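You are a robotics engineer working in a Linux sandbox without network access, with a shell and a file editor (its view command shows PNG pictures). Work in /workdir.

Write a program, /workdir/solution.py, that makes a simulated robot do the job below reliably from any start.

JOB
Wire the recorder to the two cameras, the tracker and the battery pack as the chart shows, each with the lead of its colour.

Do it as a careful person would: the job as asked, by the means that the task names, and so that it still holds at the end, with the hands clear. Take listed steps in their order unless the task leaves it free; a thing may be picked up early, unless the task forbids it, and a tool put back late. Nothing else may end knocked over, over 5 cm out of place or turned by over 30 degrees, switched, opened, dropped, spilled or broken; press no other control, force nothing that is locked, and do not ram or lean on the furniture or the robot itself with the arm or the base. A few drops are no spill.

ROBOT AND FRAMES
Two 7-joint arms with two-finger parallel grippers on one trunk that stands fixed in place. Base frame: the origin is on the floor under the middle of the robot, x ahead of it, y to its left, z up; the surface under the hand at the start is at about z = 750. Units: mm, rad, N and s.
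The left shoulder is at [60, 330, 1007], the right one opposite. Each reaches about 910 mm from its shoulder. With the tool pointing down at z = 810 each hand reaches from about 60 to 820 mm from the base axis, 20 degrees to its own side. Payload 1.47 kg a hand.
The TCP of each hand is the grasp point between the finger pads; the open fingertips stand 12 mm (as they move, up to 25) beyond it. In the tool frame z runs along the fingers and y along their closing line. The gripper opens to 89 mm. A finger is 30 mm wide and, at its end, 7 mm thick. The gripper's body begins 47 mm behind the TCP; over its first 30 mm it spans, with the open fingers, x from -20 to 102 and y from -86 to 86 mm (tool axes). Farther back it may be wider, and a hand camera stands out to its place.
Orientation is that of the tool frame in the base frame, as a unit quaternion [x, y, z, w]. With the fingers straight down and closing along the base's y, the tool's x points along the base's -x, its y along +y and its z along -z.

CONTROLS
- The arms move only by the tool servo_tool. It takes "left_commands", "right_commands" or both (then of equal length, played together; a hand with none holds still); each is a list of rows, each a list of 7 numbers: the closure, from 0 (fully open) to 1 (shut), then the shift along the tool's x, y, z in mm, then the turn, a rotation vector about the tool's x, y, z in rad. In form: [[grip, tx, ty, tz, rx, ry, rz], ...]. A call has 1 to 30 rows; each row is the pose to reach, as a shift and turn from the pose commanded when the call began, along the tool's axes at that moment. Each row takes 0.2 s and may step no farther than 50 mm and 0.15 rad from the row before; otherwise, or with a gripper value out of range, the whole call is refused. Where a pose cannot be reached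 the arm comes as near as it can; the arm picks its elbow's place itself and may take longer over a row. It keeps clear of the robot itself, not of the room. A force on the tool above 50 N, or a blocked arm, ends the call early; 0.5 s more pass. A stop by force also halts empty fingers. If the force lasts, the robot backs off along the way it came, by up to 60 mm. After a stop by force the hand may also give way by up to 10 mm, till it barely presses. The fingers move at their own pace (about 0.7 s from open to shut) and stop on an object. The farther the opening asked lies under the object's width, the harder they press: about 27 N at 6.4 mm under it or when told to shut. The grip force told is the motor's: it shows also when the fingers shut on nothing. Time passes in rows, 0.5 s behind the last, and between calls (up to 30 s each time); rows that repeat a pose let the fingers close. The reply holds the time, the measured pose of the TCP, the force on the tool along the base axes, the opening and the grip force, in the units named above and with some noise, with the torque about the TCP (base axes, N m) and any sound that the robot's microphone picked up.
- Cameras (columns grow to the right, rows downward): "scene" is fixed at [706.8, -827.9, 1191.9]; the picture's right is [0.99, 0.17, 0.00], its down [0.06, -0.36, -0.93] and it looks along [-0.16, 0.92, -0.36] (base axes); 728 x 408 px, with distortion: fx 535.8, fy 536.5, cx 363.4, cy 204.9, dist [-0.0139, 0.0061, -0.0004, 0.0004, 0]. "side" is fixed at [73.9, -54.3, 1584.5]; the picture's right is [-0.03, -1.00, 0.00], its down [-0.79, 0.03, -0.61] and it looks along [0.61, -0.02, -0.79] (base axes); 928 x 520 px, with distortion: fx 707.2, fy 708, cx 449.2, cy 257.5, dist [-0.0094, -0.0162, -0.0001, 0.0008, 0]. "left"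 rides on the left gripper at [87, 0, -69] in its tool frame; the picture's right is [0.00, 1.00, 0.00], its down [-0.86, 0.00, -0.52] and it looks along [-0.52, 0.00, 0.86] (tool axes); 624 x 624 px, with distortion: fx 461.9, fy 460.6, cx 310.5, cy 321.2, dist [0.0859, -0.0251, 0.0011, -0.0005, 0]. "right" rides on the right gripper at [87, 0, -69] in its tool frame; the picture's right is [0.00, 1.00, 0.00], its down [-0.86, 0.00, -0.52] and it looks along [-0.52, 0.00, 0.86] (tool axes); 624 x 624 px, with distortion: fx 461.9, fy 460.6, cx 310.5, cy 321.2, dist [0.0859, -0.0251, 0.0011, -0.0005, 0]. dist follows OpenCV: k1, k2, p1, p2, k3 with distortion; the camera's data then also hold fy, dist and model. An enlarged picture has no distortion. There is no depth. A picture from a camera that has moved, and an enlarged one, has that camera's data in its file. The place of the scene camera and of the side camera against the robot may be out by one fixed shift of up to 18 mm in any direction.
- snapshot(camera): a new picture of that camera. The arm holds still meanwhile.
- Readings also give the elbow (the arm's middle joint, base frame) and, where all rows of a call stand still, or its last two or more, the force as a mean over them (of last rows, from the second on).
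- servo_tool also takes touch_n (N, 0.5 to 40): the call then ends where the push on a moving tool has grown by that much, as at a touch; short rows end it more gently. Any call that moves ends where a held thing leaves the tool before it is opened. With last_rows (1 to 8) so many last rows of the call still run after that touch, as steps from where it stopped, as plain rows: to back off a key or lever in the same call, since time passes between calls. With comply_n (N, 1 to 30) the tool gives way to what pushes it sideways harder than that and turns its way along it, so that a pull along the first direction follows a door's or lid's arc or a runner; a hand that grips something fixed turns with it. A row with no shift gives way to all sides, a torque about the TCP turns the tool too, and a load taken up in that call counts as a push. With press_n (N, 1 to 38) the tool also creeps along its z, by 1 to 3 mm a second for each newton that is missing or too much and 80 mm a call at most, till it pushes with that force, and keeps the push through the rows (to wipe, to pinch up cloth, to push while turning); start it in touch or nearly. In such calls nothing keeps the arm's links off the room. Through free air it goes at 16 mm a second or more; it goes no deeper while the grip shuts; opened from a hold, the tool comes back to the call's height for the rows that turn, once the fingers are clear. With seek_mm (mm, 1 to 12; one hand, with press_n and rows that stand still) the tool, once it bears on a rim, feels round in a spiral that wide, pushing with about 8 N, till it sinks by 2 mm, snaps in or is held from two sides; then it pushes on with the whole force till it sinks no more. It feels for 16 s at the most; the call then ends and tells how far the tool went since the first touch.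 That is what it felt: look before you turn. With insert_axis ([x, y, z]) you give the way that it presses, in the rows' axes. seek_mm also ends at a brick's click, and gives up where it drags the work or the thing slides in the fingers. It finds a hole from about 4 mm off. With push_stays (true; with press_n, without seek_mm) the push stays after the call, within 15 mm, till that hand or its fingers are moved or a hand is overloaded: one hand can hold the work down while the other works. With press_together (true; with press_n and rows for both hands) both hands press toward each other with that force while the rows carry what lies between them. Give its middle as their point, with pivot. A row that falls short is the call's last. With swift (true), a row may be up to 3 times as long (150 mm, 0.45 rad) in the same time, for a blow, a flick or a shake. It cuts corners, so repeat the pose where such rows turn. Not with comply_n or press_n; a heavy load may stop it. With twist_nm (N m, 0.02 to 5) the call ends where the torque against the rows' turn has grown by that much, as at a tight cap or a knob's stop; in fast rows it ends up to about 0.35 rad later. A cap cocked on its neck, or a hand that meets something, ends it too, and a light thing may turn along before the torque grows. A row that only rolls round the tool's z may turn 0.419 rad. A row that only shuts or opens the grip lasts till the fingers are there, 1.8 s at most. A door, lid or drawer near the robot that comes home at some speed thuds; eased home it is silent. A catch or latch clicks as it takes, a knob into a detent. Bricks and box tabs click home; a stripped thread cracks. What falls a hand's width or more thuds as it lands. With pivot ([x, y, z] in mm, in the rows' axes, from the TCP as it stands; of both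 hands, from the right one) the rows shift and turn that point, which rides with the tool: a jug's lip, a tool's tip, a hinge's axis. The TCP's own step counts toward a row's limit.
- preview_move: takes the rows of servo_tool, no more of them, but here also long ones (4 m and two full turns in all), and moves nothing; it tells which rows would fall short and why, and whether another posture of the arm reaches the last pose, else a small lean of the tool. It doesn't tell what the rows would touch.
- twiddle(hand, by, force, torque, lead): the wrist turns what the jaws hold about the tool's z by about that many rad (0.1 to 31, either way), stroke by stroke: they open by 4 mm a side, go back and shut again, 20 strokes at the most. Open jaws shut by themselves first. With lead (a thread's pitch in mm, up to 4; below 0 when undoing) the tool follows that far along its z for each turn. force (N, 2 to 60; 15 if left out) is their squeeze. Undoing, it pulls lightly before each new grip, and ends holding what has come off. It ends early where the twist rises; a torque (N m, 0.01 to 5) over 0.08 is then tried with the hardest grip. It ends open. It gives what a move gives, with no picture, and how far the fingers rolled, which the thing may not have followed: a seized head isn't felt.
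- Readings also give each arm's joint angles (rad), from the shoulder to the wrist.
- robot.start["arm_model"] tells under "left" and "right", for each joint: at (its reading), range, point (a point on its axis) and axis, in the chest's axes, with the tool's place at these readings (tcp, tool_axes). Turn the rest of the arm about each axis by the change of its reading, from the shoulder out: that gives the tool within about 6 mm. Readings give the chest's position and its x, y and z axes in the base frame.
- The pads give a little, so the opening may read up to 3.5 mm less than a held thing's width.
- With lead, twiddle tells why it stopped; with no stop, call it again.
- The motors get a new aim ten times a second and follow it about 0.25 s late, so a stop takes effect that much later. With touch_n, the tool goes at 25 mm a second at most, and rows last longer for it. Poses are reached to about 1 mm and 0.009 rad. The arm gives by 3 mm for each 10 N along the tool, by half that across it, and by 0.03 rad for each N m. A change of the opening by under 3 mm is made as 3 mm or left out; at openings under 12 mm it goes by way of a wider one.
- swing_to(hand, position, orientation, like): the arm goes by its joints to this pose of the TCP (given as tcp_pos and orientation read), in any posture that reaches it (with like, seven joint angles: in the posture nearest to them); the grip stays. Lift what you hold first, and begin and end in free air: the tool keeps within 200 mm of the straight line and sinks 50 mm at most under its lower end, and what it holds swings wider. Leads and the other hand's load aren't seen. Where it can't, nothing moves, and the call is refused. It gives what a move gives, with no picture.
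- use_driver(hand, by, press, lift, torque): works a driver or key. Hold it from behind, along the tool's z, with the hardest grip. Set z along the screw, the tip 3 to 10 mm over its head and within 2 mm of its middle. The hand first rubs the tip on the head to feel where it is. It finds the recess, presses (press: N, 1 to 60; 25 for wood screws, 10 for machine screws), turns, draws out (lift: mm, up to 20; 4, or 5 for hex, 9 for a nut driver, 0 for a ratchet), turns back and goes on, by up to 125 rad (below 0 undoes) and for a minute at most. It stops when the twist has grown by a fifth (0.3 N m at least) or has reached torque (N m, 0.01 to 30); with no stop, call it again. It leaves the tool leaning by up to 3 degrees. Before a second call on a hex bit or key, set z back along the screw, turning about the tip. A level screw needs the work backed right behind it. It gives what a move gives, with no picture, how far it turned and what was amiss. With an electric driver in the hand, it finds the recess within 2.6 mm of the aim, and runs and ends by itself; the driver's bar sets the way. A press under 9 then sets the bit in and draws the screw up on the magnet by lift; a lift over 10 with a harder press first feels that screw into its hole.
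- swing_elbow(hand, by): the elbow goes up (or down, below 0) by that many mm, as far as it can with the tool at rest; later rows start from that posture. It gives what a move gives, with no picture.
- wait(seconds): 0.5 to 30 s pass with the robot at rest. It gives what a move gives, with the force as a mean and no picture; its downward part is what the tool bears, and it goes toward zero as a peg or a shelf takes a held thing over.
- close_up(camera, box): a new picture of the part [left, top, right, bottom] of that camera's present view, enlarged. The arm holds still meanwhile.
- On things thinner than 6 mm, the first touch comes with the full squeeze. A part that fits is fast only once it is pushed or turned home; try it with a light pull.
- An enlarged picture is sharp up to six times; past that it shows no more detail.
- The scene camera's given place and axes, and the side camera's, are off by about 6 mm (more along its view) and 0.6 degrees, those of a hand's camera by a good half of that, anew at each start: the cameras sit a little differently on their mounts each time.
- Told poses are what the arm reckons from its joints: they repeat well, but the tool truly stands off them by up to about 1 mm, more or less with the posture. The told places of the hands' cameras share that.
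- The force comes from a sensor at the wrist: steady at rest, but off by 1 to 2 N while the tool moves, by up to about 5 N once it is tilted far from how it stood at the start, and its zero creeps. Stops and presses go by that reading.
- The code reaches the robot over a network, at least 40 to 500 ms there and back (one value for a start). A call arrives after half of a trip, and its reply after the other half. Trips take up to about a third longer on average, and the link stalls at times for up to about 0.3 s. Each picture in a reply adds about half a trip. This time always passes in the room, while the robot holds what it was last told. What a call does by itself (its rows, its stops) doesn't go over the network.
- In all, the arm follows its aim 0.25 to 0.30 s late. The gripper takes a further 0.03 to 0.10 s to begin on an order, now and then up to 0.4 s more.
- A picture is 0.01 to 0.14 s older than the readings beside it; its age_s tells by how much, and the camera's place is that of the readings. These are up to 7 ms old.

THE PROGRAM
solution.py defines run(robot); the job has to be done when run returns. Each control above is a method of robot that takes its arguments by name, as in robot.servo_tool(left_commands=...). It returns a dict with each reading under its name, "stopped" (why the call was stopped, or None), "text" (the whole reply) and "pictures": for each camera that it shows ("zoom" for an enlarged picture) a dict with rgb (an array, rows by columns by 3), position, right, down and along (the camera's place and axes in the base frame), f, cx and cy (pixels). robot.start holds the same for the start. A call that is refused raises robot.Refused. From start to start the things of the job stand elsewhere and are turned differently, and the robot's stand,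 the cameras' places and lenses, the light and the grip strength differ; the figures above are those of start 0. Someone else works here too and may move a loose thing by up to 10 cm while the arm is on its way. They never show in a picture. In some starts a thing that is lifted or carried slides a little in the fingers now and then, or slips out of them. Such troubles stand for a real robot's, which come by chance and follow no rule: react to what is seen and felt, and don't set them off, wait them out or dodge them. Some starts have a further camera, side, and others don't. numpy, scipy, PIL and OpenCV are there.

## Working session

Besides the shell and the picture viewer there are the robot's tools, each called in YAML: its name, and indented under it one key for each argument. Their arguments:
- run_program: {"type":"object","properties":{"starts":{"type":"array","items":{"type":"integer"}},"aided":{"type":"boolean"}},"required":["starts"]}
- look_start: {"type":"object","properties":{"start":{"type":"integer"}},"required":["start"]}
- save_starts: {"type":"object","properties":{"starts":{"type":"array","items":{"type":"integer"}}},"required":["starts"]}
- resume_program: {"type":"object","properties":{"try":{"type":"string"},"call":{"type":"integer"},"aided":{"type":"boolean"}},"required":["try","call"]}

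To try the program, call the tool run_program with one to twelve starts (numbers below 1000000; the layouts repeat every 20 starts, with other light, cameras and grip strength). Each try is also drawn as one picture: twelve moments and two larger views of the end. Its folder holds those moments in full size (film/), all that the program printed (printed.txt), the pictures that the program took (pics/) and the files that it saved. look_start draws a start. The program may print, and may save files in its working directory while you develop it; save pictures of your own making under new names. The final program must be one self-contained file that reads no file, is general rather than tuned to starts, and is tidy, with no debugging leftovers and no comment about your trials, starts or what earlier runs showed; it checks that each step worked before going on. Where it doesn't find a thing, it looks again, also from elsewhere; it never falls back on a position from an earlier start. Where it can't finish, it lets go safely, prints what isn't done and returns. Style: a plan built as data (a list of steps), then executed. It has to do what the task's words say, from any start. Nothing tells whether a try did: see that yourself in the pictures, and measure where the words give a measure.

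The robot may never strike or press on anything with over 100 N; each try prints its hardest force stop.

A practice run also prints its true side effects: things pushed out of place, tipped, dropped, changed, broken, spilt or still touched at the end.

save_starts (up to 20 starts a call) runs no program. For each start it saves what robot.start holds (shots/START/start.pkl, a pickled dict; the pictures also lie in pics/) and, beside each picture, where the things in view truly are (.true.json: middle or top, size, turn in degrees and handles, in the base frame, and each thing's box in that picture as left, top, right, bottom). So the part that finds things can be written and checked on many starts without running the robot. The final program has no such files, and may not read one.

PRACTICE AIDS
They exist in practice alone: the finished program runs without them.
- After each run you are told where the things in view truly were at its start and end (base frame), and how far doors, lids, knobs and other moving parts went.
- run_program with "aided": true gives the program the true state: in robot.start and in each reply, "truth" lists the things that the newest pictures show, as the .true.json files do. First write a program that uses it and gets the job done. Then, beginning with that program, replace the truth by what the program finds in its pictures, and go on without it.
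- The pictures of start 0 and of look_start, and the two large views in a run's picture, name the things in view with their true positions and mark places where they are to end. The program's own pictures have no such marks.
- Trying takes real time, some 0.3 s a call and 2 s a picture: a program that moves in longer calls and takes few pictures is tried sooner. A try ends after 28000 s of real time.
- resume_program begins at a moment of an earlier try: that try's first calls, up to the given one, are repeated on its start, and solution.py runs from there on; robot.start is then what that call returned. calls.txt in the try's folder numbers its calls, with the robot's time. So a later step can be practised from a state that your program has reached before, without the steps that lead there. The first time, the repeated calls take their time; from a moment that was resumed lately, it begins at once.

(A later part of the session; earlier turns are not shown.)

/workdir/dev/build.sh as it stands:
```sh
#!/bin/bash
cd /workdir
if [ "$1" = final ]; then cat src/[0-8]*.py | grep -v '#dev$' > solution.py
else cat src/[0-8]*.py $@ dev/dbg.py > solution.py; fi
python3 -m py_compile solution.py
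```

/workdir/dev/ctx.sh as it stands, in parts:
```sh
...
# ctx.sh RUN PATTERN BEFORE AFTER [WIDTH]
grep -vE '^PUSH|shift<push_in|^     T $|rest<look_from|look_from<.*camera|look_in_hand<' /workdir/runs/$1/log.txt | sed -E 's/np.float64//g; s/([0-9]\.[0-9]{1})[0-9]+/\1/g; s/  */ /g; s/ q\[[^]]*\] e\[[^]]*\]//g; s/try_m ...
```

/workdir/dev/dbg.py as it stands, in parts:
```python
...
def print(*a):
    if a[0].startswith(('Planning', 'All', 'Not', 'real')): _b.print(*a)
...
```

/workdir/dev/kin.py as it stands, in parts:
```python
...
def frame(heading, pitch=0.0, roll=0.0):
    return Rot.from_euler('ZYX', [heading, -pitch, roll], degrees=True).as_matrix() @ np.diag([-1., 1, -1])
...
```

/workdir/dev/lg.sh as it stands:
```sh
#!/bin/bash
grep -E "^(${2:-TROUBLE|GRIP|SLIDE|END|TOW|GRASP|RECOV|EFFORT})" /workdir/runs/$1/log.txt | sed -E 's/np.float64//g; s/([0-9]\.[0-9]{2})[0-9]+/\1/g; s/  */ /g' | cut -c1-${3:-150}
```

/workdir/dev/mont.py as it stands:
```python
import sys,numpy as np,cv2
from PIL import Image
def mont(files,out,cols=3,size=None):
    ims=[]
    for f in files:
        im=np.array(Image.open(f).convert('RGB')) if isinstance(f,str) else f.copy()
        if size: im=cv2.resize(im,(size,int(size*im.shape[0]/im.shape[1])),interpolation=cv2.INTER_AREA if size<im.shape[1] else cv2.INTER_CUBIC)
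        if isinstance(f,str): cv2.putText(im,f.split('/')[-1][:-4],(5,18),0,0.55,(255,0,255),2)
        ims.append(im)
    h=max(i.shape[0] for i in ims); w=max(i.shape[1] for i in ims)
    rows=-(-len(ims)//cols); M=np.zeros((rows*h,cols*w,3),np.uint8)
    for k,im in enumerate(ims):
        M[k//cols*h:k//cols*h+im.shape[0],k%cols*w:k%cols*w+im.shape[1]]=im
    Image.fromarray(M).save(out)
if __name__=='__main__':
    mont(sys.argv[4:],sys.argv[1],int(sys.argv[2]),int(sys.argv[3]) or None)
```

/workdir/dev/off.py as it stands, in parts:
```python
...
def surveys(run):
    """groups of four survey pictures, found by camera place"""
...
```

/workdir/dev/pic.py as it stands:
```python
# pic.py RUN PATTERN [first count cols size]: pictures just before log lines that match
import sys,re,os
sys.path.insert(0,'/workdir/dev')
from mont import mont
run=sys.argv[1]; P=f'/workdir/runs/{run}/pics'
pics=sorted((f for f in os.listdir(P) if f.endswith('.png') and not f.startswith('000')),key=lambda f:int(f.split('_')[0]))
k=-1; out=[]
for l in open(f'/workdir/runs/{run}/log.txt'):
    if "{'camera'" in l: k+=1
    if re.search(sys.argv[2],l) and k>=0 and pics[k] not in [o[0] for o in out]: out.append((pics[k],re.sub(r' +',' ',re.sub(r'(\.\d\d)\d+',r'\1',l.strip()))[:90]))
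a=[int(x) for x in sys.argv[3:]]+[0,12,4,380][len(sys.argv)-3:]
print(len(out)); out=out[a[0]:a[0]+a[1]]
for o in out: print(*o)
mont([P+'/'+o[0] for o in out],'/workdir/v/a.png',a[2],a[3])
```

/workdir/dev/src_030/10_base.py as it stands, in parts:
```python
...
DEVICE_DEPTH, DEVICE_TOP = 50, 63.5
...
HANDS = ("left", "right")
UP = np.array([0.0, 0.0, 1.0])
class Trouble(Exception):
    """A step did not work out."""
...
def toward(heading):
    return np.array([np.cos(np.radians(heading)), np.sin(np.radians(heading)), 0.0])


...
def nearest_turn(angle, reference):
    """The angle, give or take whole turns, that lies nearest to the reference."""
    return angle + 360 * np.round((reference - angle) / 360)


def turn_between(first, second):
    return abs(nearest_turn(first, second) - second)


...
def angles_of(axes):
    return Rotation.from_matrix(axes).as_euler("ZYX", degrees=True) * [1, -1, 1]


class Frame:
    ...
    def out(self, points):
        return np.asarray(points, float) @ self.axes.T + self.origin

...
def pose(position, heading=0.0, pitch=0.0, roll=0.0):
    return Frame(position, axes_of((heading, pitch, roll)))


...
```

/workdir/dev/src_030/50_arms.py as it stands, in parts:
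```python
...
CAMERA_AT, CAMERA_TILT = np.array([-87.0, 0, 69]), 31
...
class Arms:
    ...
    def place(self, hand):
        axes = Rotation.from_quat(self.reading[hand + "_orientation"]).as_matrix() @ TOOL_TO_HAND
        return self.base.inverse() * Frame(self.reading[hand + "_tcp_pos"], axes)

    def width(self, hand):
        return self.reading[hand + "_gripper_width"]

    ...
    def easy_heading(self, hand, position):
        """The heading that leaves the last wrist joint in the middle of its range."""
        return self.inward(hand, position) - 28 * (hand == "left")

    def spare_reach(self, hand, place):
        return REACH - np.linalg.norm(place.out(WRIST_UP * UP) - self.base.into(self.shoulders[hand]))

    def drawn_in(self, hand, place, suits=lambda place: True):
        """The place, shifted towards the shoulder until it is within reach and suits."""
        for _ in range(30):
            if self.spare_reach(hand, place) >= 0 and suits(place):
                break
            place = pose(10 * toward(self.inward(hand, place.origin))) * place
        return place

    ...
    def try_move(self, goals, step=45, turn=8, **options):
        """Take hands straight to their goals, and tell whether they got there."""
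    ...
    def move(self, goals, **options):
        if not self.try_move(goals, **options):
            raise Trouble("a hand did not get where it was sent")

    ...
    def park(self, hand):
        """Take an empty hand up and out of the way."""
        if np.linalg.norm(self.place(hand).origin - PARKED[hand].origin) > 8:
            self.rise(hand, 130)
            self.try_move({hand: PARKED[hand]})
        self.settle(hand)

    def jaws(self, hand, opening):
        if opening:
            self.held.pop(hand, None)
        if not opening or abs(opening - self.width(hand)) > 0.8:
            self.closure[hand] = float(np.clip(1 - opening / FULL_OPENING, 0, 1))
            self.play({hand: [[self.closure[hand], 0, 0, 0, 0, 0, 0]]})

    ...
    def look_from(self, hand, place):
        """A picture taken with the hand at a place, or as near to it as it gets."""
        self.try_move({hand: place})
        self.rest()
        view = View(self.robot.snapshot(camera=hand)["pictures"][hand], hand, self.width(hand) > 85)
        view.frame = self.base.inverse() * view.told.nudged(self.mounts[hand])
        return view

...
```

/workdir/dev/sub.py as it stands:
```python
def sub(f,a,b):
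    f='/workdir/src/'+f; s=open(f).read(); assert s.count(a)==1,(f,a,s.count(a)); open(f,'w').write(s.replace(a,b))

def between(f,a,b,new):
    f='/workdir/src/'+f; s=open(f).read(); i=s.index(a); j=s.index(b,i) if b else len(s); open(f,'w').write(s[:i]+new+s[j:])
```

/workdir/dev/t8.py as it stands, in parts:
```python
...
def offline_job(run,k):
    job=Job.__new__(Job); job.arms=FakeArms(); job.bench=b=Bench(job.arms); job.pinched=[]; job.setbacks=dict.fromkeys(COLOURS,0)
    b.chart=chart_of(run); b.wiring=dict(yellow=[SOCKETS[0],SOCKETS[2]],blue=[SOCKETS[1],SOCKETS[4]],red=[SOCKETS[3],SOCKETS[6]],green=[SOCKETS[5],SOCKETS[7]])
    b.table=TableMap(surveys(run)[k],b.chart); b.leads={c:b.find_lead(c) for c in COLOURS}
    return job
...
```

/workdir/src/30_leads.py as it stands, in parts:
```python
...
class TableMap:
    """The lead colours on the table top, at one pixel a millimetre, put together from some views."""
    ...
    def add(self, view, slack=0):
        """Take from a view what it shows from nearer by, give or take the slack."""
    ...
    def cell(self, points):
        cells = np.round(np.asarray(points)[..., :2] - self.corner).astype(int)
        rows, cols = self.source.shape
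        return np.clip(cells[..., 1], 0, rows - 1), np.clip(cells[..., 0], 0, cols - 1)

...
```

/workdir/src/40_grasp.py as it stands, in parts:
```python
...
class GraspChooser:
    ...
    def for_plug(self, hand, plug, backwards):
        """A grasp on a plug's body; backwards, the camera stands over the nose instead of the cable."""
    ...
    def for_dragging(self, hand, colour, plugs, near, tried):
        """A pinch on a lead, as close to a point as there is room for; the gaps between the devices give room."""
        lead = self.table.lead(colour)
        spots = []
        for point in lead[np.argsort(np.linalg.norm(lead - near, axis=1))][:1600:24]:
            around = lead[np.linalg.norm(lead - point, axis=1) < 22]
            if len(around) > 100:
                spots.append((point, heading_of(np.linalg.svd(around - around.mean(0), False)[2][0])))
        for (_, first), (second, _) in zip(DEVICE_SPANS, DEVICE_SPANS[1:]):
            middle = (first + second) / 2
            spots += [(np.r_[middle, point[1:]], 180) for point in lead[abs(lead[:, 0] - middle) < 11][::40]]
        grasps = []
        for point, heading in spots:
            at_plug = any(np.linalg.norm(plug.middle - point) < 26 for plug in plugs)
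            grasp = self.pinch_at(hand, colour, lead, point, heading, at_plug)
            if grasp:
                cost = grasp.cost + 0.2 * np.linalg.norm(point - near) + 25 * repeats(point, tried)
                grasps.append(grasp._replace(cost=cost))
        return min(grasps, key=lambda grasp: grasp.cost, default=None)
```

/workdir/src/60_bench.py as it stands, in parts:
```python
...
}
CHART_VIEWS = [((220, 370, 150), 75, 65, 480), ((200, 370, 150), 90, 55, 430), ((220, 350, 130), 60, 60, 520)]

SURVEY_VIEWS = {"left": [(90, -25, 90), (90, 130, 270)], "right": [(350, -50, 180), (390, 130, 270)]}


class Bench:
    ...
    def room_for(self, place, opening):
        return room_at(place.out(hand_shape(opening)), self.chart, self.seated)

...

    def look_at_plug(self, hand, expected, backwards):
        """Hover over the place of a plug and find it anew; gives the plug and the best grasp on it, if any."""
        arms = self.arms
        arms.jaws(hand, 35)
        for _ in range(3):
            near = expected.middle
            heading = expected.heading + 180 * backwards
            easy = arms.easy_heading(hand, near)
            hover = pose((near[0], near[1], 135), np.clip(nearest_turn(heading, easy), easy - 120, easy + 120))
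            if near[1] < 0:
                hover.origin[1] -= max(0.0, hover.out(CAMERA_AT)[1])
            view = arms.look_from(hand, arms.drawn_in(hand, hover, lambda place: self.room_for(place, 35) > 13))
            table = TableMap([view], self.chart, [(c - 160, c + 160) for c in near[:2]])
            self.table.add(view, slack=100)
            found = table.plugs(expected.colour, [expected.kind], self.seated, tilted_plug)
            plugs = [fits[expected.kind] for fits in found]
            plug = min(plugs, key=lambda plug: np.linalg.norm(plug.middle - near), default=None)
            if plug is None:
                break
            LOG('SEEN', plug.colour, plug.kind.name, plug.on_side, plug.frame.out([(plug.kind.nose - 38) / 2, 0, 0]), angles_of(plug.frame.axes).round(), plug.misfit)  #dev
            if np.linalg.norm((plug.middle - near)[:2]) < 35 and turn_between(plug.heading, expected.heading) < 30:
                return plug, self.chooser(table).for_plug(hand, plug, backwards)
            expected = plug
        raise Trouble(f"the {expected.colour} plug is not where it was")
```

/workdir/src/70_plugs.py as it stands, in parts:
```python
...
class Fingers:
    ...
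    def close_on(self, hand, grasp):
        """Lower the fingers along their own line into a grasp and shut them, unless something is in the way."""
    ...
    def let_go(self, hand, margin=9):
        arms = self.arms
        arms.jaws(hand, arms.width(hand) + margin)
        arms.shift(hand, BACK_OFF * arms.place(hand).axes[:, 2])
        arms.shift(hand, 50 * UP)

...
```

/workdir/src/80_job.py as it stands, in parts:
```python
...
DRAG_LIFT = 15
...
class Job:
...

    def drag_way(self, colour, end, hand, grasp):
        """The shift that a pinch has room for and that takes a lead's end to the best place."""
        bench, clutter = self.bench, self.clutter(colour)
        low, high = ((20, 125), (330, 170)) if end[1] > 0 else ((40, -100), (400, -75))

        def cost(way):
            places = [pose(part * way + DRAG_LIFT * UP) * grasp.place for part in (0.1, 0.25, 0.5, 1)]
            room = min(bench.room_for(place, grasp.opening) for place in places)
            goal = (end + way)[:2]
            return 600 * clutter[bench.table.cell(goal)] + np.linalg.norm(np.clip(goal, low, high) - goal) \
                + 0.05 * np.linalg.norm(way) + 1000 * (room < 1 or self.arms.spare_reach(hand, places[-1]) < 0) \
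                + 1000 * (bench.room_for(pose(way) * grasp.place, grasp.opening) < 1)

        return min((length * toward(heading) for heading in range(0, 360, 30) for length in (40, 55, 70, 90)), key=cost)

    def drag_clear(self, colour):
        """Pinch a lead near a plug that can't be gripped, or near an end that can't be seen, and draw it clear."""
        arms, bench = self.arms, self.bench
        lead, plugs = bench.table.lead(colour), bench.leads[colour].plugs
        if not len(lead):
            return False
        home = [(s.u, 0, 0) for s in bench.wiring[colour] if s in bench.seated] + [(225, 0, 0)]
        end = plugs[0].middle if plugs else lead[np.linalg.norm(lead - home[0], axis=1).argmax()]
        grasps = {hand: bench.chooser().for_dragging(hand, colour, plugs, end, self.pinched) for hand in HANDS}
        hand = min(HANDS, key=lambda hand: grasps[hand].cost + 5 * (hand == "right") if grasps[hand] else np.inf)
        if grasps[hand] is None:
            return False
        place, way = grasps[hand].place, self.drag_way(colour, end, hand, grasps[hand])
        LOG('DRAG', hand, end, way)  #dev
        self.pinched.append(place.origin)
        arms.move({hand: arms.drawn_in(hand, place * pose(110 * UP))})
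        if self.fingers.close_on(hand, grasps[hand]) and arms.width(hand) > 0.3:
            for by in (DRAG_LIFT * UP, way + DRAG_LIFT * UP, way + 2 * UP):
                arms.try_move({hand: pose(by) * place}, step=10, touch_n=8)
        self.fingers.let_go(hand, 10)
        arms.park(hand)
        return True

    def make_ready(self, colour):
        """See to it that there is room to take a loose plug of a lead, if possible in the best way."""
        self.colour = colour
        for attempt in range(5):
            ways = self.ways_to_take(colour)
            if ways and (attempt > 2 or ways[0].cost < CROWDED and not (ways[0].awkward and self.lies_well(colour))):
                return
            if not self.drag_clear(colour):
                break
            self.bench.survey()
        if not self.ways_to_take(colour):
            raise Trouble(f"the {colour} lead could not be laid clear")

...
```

```bash
cd /workdir; python3 - <<'EOF'
exec(open('/workdir/dev/off.py').read())
S=surveys('runs/031_start92'); print(len(S))
mont([v.file for v in S[10]],'/workdir/v/a.png',2,560)
EOF
```

```text
49
```

View /workdir/v/a.png

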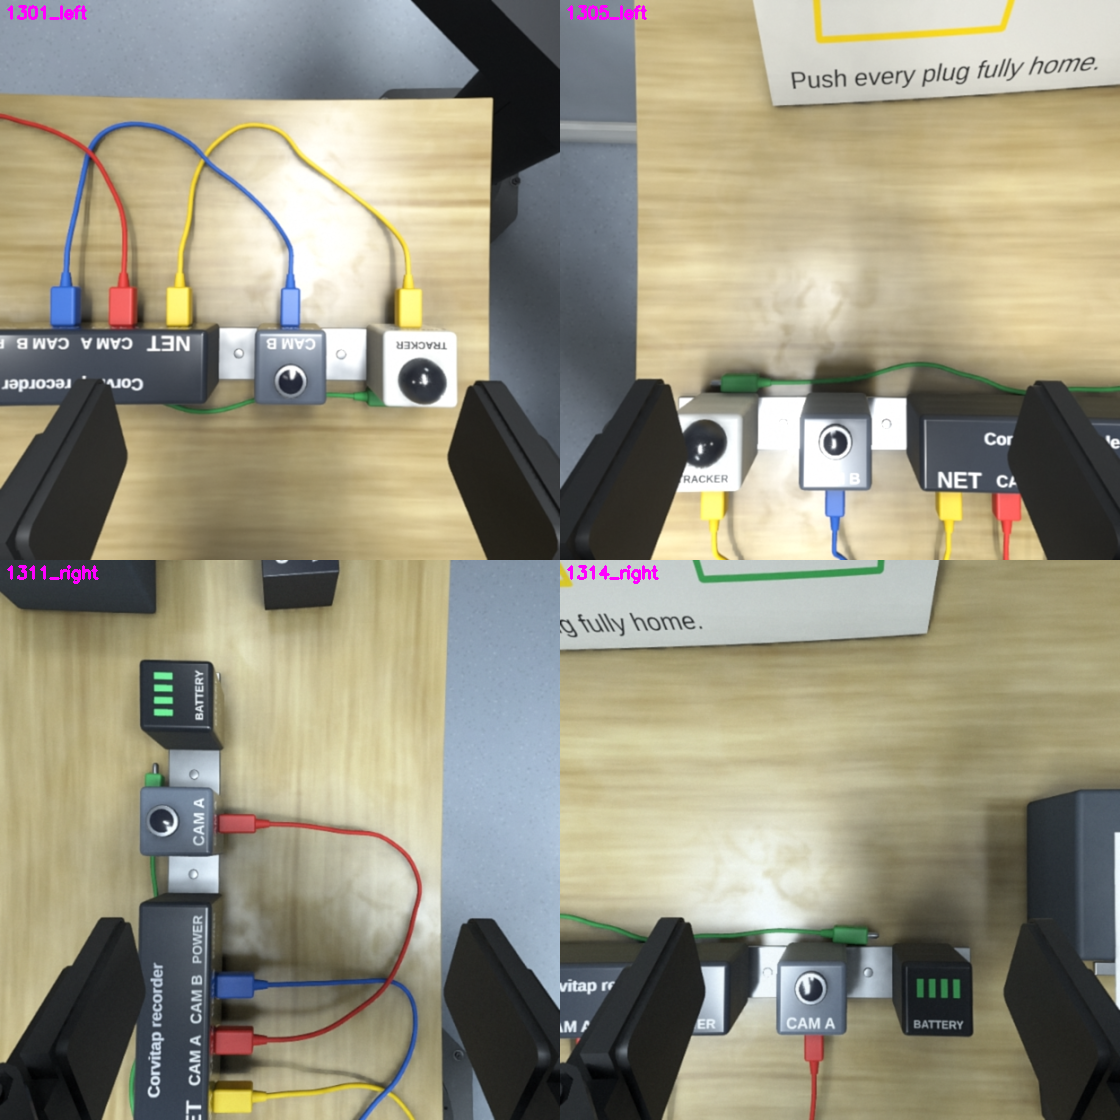

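```bash
cd /workdir; cat dev/t8.py; grep -E "^(GRASP|DRAG|LEAD green)" runs/019_start12/log.txt | sed -E 's/np.float64//g; s/([0-9]\.[0-9]{2})[0-9]+/\1/g; s/  */ /g' | cut -c1-150 | tail -9; grep -A2 "^DRAG right \[ *[0-9.]* *5[67]" runs/031_start92/log.txt | grep ^GRASP | sed -E 's/  */ /g' | cut -c1-60 | head -40
```

```text
exec(open('/workdir/dev/off.py').read())
def offline_job(run,k):
    job=Job.__new__(Job); job.arms=FakeArms(); job.bench=b=Bench(job.arms); job.pinched=[]; job.setbacks=dict.fromkeys(COLOURS,0)
    b.chart=chart_of(run); b.wiring=dict(yellow=[SOCKETS[0],SOCKETS[2]],blue=[SOCKETS[1],SOCKETS[4]],red=[SOCKETS[3],SOCKETS[6]],green=[SOCKETS[5],SOCKETS[7]])
    b.table=TableMap(surveys(run)[k],b.chart); b.leads={c:b.find_lead(c) for c in COLOURS}
    return job
if __name__=='__main__':
  for run,k in (('runs/017_start9',0),('runs/017_start12',0),('runs/017_start12',-1)):
    job=offline_job(run,k); b=job.bench
    for c in COLOURS if k==0 else ['green']:
        pl=b.leads[c].plugs; t=time.time()
        print(c,[(p.kind.name,p.on_side) for p in pl],[(w.awkward,round(w.cost),w.hand) for w in job.ways_to_take(c)],end=' ')
        for h in HANDS:
            g=b.chooser().for_dragging(h,c,pl,pl[0].middle,[])
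            if g: print(h,g.place.origin.round(1),angles_of(g.place.axes).round(),g.opening,round(g.cost),job.drag_way(c,pl[0].middle,h,g).round(),end=' ')
        print(round(time.time()-t,1))
  v=surveys(run)[-1][1]; vs=np.arange(35,62,1.); print(np.c_[vs,v.sample(np.stack([42.5+0*vs,vs,0*vs+3],-1)[None])[0][0]].astype(int).tolist())
LEAD green [('barrel', array([ 6., 57., 6.]), -179, False, (0.15)), ('barrel', array([389., 59., 6.]), -1, False, (0.11))] {}
GRASP [100.12 126.89 25.9 ] [-139.71 -0. 0. ] 28 -7.2
GRASP [321.88 119.59 25.9 ] [178.38 -0. 0. ] 25 -6.3
LEAD green [('barrel', array([ 6., 57., 6.]), -179, False, (0.15)), ('barrel', array([389., 59., 6.]), -1, False, (0.11))] {}
DRAG left [ 6.18 57.25 6.5 ] [ 0. 70. 0.]
GRASP [42.5 57. 29.2] [180. -0. 0.] 19 13.57
LEAD green [('barrel', array([ 6., 127., 6.]), 177, False, (0.08)), ('barrel', array([383., 60., 6.]), -11, False, (0.11))] {'yellow': 1}
GRASP [ 13.56 127.32 25.9 ] [177.11 -0. 0. ] 24 -5.99
GRASP [239.69 114.3 27.17] [158.02 -0. 4. ] 24 -1.99
GRASP [407.5 58.5 29.7] [180. -0. 0.] 28 82.30113248755444
GRASP [407.5 58.5 29.7] [180. -0. 0.] 28 107.28591542384443
GRASP [407.5 56. 29.7] [180. -0. 0.] 29 131.94479233378752
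GRASP [407.5 57. 29.7] [180. -0. 0.] 29 156.8864765407988
GRASP [407.5 56.5 29.7] [180. -0. 0.] 28 182.17257144199604
GRASP [407.5 56.5 29.7] [180. -0. 0.] 28 207.0630978317463
GRASP [407.5 57.5 29.7] [180. -0. 0.] 28 232.11624965899114
GRASP [407.5 62.5 29.7] [180. -0. 0.] 28 257.0868953428661
GRASP [407.5 58.5 29.7] [180. -0. 0.] 28 282.0746625605177
GRASP [407.5 56. 29.7] [180. -0. 0.] 29 306.72172657584844
GRASP [407.5 56. 29.7] [180. -0. 0.] 29 331.72066356839616
GRASP [407.5 56.5 29.7] [180. -0. 0.] 28 357.0642735353045
GRASP [407.5 56. 29.7] [180. -0. 0.] 29 381.7340226362177
GRASP [407.5 56. 29.7] [180. -0. 0.] 29 406.7890207040521
GRASP [407.5 58.5 29.7] [180. -0. 0.] 28 431.99440656085676
GRASP [407.5 60. 29.7] [180. -0. 0.] 27 457.29370258812435
GRASP [407.5 57.5 29.7] [180. -0. 0.] 28 481.93237079502126
GRASP [407.5 57. 29.7] [180. -0. 0.] 29 506.63264152075453
GRASP [407.5 58. 29.7] [180. -0. 0.] 29 531.6894773485395
GRASP [407.5 59. 29.7] [180. -0. 0.] 29 556.698742490423
GRASP [407.5 56. 29.7] [180. -0. 0.] 29 581.6915002667631
GRASP [407.5 59.5 29.7] [180. -0. 0.] 28 606.9112497995948
GRASP [407.5 56.5 29.7] [180. -0. 0.] 28 631.9408400853754
GRASP [407.5 58.5 29.7] [180. -0. 0.] 28 656.9421106678478
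GRASP [407.5 57.5 29.7] [180. -0. 0.] 28 681.9791160523677
GRASP [407.5 57. 29.7] [180. -0. 0.] 29 706.6194360191655
GRASP [407.5 57.5 29.7] [180. -0. 0.] 28 731.9160961071951
GRASP [407.5 58.5 29.7] [180. -0. 0.] 28 756.9145796261662
GRASP [407.5 56.5 29.7] [180. -0. 0.] 28 781.9312060784832
GRASP [407.5 58.5 29.7] [180. -0. 0.] 28 806.8971790491005
GRASP [407.5 64.5 29.7] [180. -0. 0.] 28 681.8342987780329
GRASP [407.5 56.5 29.7] [180. -0. 0.] 30 831.1926156682284
GRASP [407.5 56. 29.7] [180. -0. 0.] 29 856.5277823108191
GRASP [407.5 58.5 29.7] [180. -0. 0.] 28 906.7005777472261
GRASP [407.5 57.5 29.7] [180. -0. 0.] 28 931.7618628169716
GRASP [407.5 56.5 29.7] [180. -0. 0.] 28 931.7333337925801
GRASP [407.5 58.5 29.7] [180. -0. 0.] 28 981.6185121710429
GRASP [407.5 56. 29.7] [180. -0. 0.] 29 981.2471184242122
GRASP [407.5 57. 29.7] [180. -0. 0.] 29 1006.2948912929446
GRASP [407.5 57. 29.7] [180. -0. 0.] 29 1031.2967845239582
```

```bash
cd /workdir; python3 dev/pic.py 031_start85 'TROUBLE the blue|LEAD blue.*( 57\.| 147\.| 218\.)' 0 12 4 380; dev/lg.sh 031_start85 'TROUBLE|FAULT' 100; grep -B3 "TROUBLE a hand" runs/031_start85/log.txt | sed -E 's/ q\[[^]]*\]//g' | cut -c1-330
```

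```text
8
658_left.png TROUBLE the blue plug is not where it was
672_left.png TROUBLE the blue plug is not where it was
705_right.png LEAD blue [('USB-C', array([ 57., 160., 5.]), -173, False, np.float64(0.09)), ('USB-A', ar
723_right.png TROUBLE the blue plug is not where it was
734_right.png TROUBLE the blue plug is not where it was
744_right.png TROUBLE the blue plug is not where it was
837_right.png TROUBLE the blue plug is not where it was
848_right.png TROUBLE the blue plug is not where it was
FAULT sabotaged blue -50
TROUBLE a hand did not get where it was sent
FAULT sabotaged red 50
TROUBLE the blue plug is not where it was
TROUBLE the blue plug is not where it was
TROUBLE the blue plug is not where it was
TROUBLE the blue plug is not where it was
TROUBLE the blue plug is not where it was
TROUBLE the blue plug is not where it was
TROUBLE the blue plug is not where it was
646s 330 try_move<move<pick  | R [-19.1 203.9 101.9] [0.7 16.9 2.7] F[1.2 0.4 -1.0] w9.9/28 e[20 -218 377]
PUT right -50 (0, 0) [  7.71 194.13  30.38]
647s 331 try_move<move<put_down  | R [-16.5 202.9 102.7] [0.9 15.0 8.0] F[0.5 0.2 -0.2] w9.9/28 e[46 -232 401] || right hand out of reach, approached as far as the arm can: row 2 (row 2: the arm would meet the other arm; short by 3.0 mm and 0.105 rad)
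TROUBLE a hand did not get where it was sent
```

View /workdir/v/a.png

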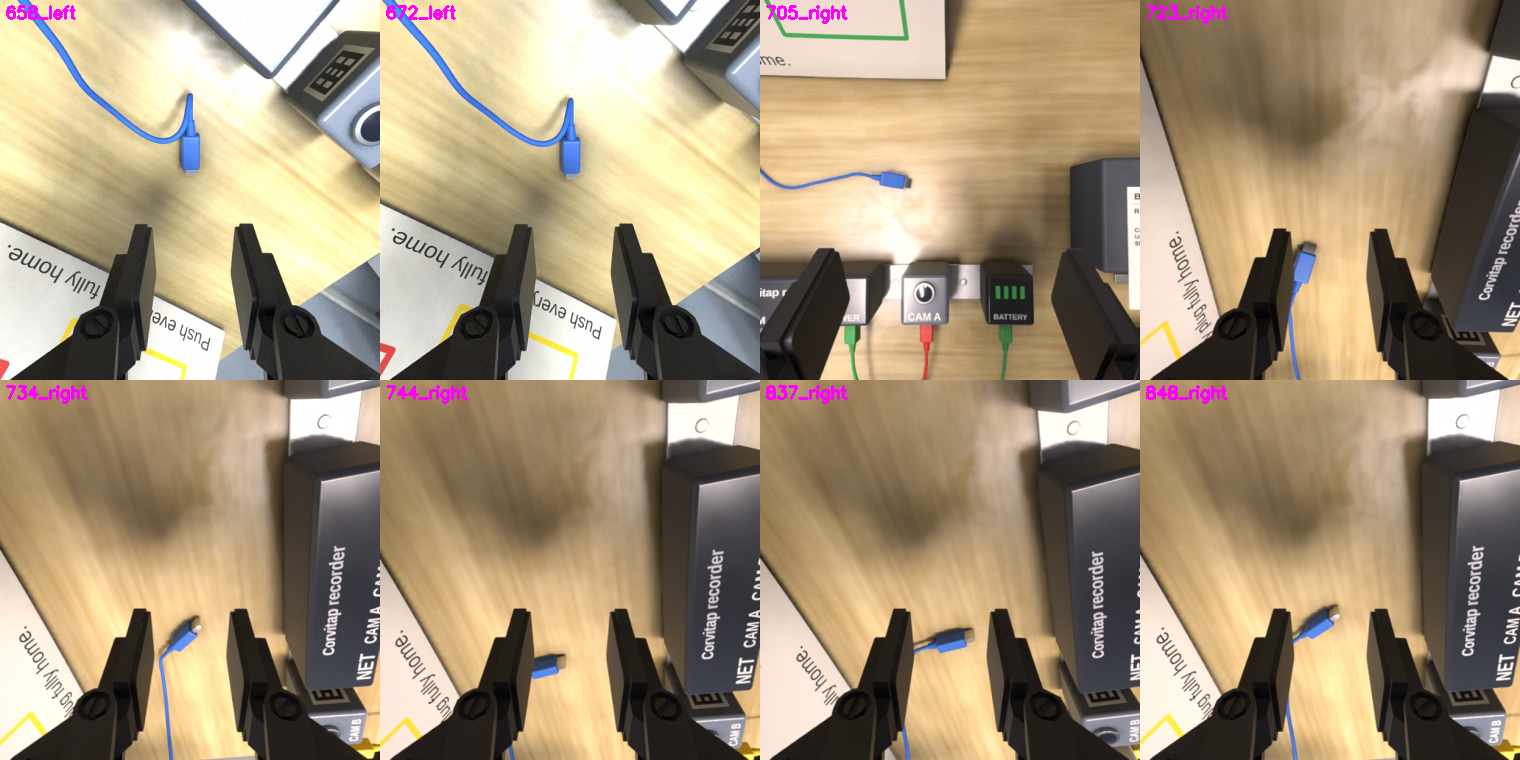

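```bash
cd /workdir; cat > /tmp/e5.py <<'EOF'
exec(open('/workdir/dev/sub.py').read())
sub('40_grasp.py','''        """A pinch on a lead, as close to a point as there is room for; the gaps between the devices give room."""''',
'''        """The pinches on a lead that there is room for, cheapest near a point; the gaps between devices give room."""''')
sub('40_grasp.py','np.linalg.norm(plug.middle - point) < 26 for plug in plugs','np.linalg.norm(plug.middle - point) < 38 for plug in plugs')
sub('40_grasp.py','''                grasps.append(grasp._replace(cost=cost))
        return min(grasps, key=lambda grasp: grasp.cost, default=None)''','''                grasps.append(grasp._replace(cost=cost))
        return grasps''')
between('80_job.py','    def drag_way(','    def make_ready(','''    def drag_way(self, colour, end, hand, grasp):
        """The shift, if a pinch has room for any, that takes a lead's end or else the pinch to the best place."""
        bench, clutter, pinch = self.bench, self.clutter(colour), grasp.place.origin
        start = end if np.linalg.norm(end - pinch) < 100 else pinch
        low, high = ((20, 125), (330, 170)) if start[1] > 0 else ((40, -100), (400, -75))

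        def free(way):
            lifted = [pose(part * way + DRAG_LIFT * UP) * grasp.place for part in (0.1, 0.25, 0.5, 1)]
            return not -20 < (pinch + way)[1] < DEVICE_DEPTH + 25 and self.arms.spare_reach(hand, lifted[-1]) > 0 \\
                and all(bench.room_for(place, grasp.opening) > 1 for place in lifted + [pose(way) * grasp.place])

        def cost(way):
            goal = (start + way)[:2]
            return 600 * clutter[bench.table.cell(goal)] + np.linalg.norm(np.clip(goal, low, high) - goal) \\
                + 0.05 * np.linalg.norm(way) + 100 * (np.linalg.norm(way) < 35)

        ways = (length * toward(heading) for heading in range(0, 360, 30) for length in (28, 40, 55, 70, 90))
        return min(filter(free, ways), key=cost, default=None)

    def drag(self, hand, grasp, way):
        arms = self.arms
        self.pinched.append(grasp.place.origin)
        arms.move({hand: arms.drawn_in(hand, grasp.place * pose(110 * UP))})
        if self.fingers.close_on(hand, grasp) and arms.width(hand) > 0.3:
            for by in (DRAG_LIFT * UP, way + DRAG_LIFT * UP, way + 2 * UP):
                arms.try_move({hand: pose(by) * grasp.place}, step=10, touch_n=8)
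        self.fingers.let_go(hand, 10)
        arms.park(hand)

    def drag_clear(self, colour):
        """Pinch a lead near a plug that can't be gripped, or near an end that can't be seen, and draw it clear."""
        bench, chooser = self.bench, self.bench.chooser()
        lead, plugs = bench.table.lead(colour), bench.leads[colour].plugs
        if not len(lead):
            return False
        home = [(s.u, 0, 0) for s in bench.wiring[colour] if s in bench.seated] + [(225, 0, 0)]
        end = plugs[0].middle if plugs else lead[np.linalg.norm(lead - home[0], axis=1).argmax()]
        pinches = [(grasp.cost + 5 * (hand == "right"), hand, grasp) for hand in HANDS
                   for grasp in chooser.for_dragging(hand, colour, plugs, end, self.pinched)]
        for _, hand, grasp in sorted(pinches, key=lambda pinch: pinch[0]):
            way = self.drag_way(colour, end, hand, grasp)
            if way is not None:
                LOG('DRAG', hand, end, way, grasp.place.origin, grasp.opening)  #dev
                self.drag(hand, grasp, way)
                return True
        return False

''')
between('60_bench.py','    def look_at_plug(',None,'''    def hover_over(self, hand, plug, backwards, height):
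        """A picture from above a plug's place, with the hand turned as if to take it."""
        arms, near = self.arms, plug.middle
        easy = arms.easy_heading(hand, near)
        heading = np.clip(nearest_turn(plug.heading + 180 * backwards, easy), easy - 120, easy + 120)
        hover = pose((near[0], near[1], height), heading)
        if near[1] < 0:
            hover.origin[1] -= max(0.0, hover.out(CAMERA_AT)[1])
        arms.jaws(hand, 35)
        return arms.look_from(hand, arms.drawn_in(hand, hover, lambda place: self.room_for(place, 35) > 13))

    def look_at_plug(self, hand, expected, backwards):
        """Find a plug anew from close by, after a wider look if need be; gives it and the best grasp on it, if any."""
        height = CLOSE_LOOK
        for _ in range(5):
            near, view = expected.middle, self.hover_over(hand, expected, backwards, height)
            table = TableMap([view], self.chart, [(c - 160, c + 160) for c in near[:2]])
            self.table.add(view, slack=100)
            found = table.plugs(expected.colour, [expected.kind], self.seated, tilted_plug)
            if not found:
                if height == WIDE_LOOK:
                    break
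                height = WIDE_LOOK
                continue
            plug = min((fits[expected.kind] for fits in found), key=lambda plug: np.linalg.norm(plug.middle - near))
            LOG('SEEN', plug.colour, plug.kind.name, plug.on_side, plug.frame.out([(plug.kind.nose - 38) / 2, 0, 0]), angles_of(plug.frame.axes).round(), 'wide' * (height == WIDE_LOOK), plug.misfit)  #dev
            if height == CLOSE_LOOK and np.linalg.norm((plug.middle - near)[:2]) < 35 \\
                    and turn_between(plug.heading, expected.heading) < 30:
                return plug, self.chooser(table).for_plug(hand, plug, backwards)
            expected, height = plug, CLOSE_LOOK
        raise Trouble(f"the {expected.colour} plug is not where it was")


''')
sub('60_bench.py','''(220, 350, 130), 60, 60, 520)]

SURVEY''','''(220, 350, 130), 60, 60, 520)]
SURVEY''')
sub('60_bench.py','''(390, 130, 270)]}
''','''(390, 130, 270)]}
CLOSE_LOOK, WIDE_LOOK = 135, 235
''')
EOF
tail -c 120 src/60_bench.py | cat -A | tail -4; python3 /tmp/e5.py; tail -c 120 src/60_bench.py | cat -A | tail -4
cat > dev/t24.py <<'EOF'
__name__='x'
exec(open('/workdir/dev/t8.py').read())
def LOG(*a):
    if a[0]=='DRAG': print('   ',*a)
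Job.drag=lambda *a:None
for a in sys.argv[1:]:
    run,k,cs=a.split(':')
    job=offline_job('runs/'+run,int(k)); job.missed=[]; print(a)
    for c in cs.split(','):
        for rep in range(3):
            t=time.time(); Job.drag=lambda s,h,g,w: s.pinched.append(g.place.origin); r=job.drag_clear(c)
        print('  ',c,r,round(time.time()-t,1))
EOF
python3 dev/t24.py 031_start92:0:green,red 031_start92:10:green 031_start92:25:green 019_start12:0:green,red 017_start12:0:green,red 017_start12:-1:green
```

```text
 plug, backwards)$
            expected = plug$
        raise Trouble(f"the {expected.colour} plug is not where it was")$
$
         expected, height = plug, CLOSE_LOOK$
        raise Trouble(f"the {expected.colour} plug is not where it was")$
$
$
031_start92:0:green,red
    DRAG left [ 9.98 56.42  6.5 ] [ 0. 70.  0.] [42.5 56.5 29.7] 20
    DRAG left [ 9.98 56.42  6.5 ] [ 0. 70.  0.] [42.5 56.5 29.7] 20
    DRAG left [ 9.98 56.42  6.5 ] [ 0. 70.  0.] [42.5 56.5 29.7] 20
   green True 0.9
    DRAG right [103.98  67.27   5.5 ] [ 0. 40.  0.] [325.25  86.5   25.7 ] 20
    DRAG right [103.98  67.27   5.5 ] [ 0. 40.  0.] [325.25  86.5   25.7 ] 20
    DRAG right [103.98  67.27   5.5 ] [-77.94  45.     0.  ] [407.5  100.96  26.97] 24
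   red True 1.0
031_start92:10:green
    DRAG left [10.82 56.92  6.5 ] [ 0. 70.  0.] [42.5 57.  29.7] 21
    DRAG left [10.82 56.92  6.5 ] [ 0. 70.  0.] [42.5 57.  29.7] 21
    DRAG left [10.82 56.92  6.5 ] [ 0. 70.  0.] [42.5 57.  29.7] 21
   green True 1.1
031_start92:25:green
    DRAG left [11.92 56.92  6.5 ] [ 0. 70.  0.] [42.5 57.5 29.7] 20
    DRAG left [11.92 56.92  6.5 ] [ 0. 70.  0.] [42.5 57.5 29.7] 20
    DRAG left [11.92 56.92  6.5 ] [ 0. 70.  0.] [42.5 57.5 29.7] 20
   green True 1.1
019_start12:0:green,red
    DRAG left [ 6.23 57.06  6.5 ] [ 0. 70.  0.] [42.5 57.5 29.7] 20
    DRAG left [ 6.23 57.06  6.5 ] [ 0. 70.  0.] [42.5 57.5 29.7] 20
    DRAG left [ 6.23 57.06  6.5 ] [ 0. 70.  0.] [42.5 57.5 29.7] 20
   green True 1.0
    DRAG right [100.01  68.38   5.5 ] [ 0. 40.  0.] [325.25  85.5   25.7 ] 20
    DRAG right [100.01  68.38   5.5 ] [ 0. 40.  0.] [325.25  85.5   25.7 ] 20
    DRAG right [100.01  68.38   5.5 ] [-77.94  45.     0.  ] [407.5  100.96  26.97] 24
   red True 1.0
017_start12:0:green,red
    DRAG left [ 6.01 56.89  6.5 ] [ 0. 70.  0.] [42.01 57.22 29.7 ] 19
    DRAG left [ 6.01 56.89  6.5 ] [ 0. 70.  0.] [42.01 57.22 29.7 ] 19
    DRAG left [ 6.01 56.89  6.5 ] [ 0. 70.  0.] [42.01 57.22 29.7 ] 19
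   green True 1.0
    DRAG right [99.86 68.12  5.5 ] [ 0. 40.  0.] [325.25  86.    25.7 ] 19
    DRAG right [99.86 68.12  5.5 ] [ 0. 40.  0.] [325.25  86.    25.7 ] 19
    DRAG right [99.86 68.12  5.5 ] [-77.94  45.     0.  ] [407.5  100.96  26.97] 24
   red True 1.1
017_start12:-1:green
    DRAG left [ 6.15 56.88  6.5 ] [ 0. 70.  0.] [42.5 57.  29.7] 19
    DRAG left [ 6.15 56.88  6.5 ] [ 0. 70.  0.] [42.5 57.  29.7] 19
    DRAG left [ 6.15 56.88  6.5 ] [ 0. 70.  0.] [42.5 57.  29.7] 19
   green True 1.1
```

```bash
cd /workdir; cat > /tmp/e6.py <<'EOF'
exec(open('/workdir/dev/sub.py').read())
sub('80_job.py','''takes a lead's end or else the pinch to the best place."""''','''takes a lead's end to the best place."""''')
sub('80_job.py','''        start = end if np.linalg.norm(end - pinch) < 100 else pinch
''','')
sub('80_job.py','if start[1] > 0 else','if end[1] > 0 else')
sub('80_job.py','goal = (start + way)[:2]','goal = (end + way)[:2]')
EOF
python3 /tmp/e6.py; python3 dev/t24.py 031_start92:0:green,red; dev/build.sh; python3 dev/lint.py
cat > dev/sum.py <<'EOF'
# sum.py RUNPREFIX: one line a try
import sys,glob,re
for d in sorted(glob.glob(f'/workdir/runs/{sys.argv[1]}_start*'),key=lambda d:int(d.split('start')[-1])):
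    L=open(d+'/log.txt').read().split('\n'); n=int(d.split('start')[-1])
    c=lambda t:sum(l.startswith(t) for l in L)
    ends=[l.split()[2] for l in L if l.startswith('END')]
    print(n,'L%d'%(n%20),'drag',c('DRAG'),'hang',c('HANG'),'put',c('PUT'),'tow',c('TOW'),'pushes',len(ends),'wide',sum('wide' in l for l in L if l.startswith('SEEN')),'slid',sum('taken' in l for l in L if l.startswith('SLIDE')),[l[8:60] for l in L if l.startswith(('TROUBLE','RECOVERY'))])
EOF
```

```text
031_start92:0:green,red
    DRAG left [ 9.98 56.42  6.5 ] [ 0. 70.  0.] [42.5 56.5 29.7] 20
    DRAG left [ 9.98 56.42  6.5 ] [ 0. 70.  0.] [42.5 56.5 29.7] 20
    DRAG left [ 9.98 56.42  6.5 ] [ 0. 70.  0.] [42.5 56.5 29.7] 20
   green True 1.0
    DRAG right [103.98  67.27   5.5 ] [-35.    60.62   0.  ] [325.25  86.5   25.7 ] 20
    DRAG right [103.98  67.27   5.5 ] [-35.    60.62   0.  ] [325.25  86.5   25.7 ] 20
    DRAG right [103.98  67.27   5.5 ] [-77.94  45.     0.  ] [407.5  100.96  26.97] 24
   red True 1.1
undefined set()
unused ['last'] ['_']
unknown members set()
long [1579, 1582, 1595, 1604, 1605, 1606, 1611, 1628]
```

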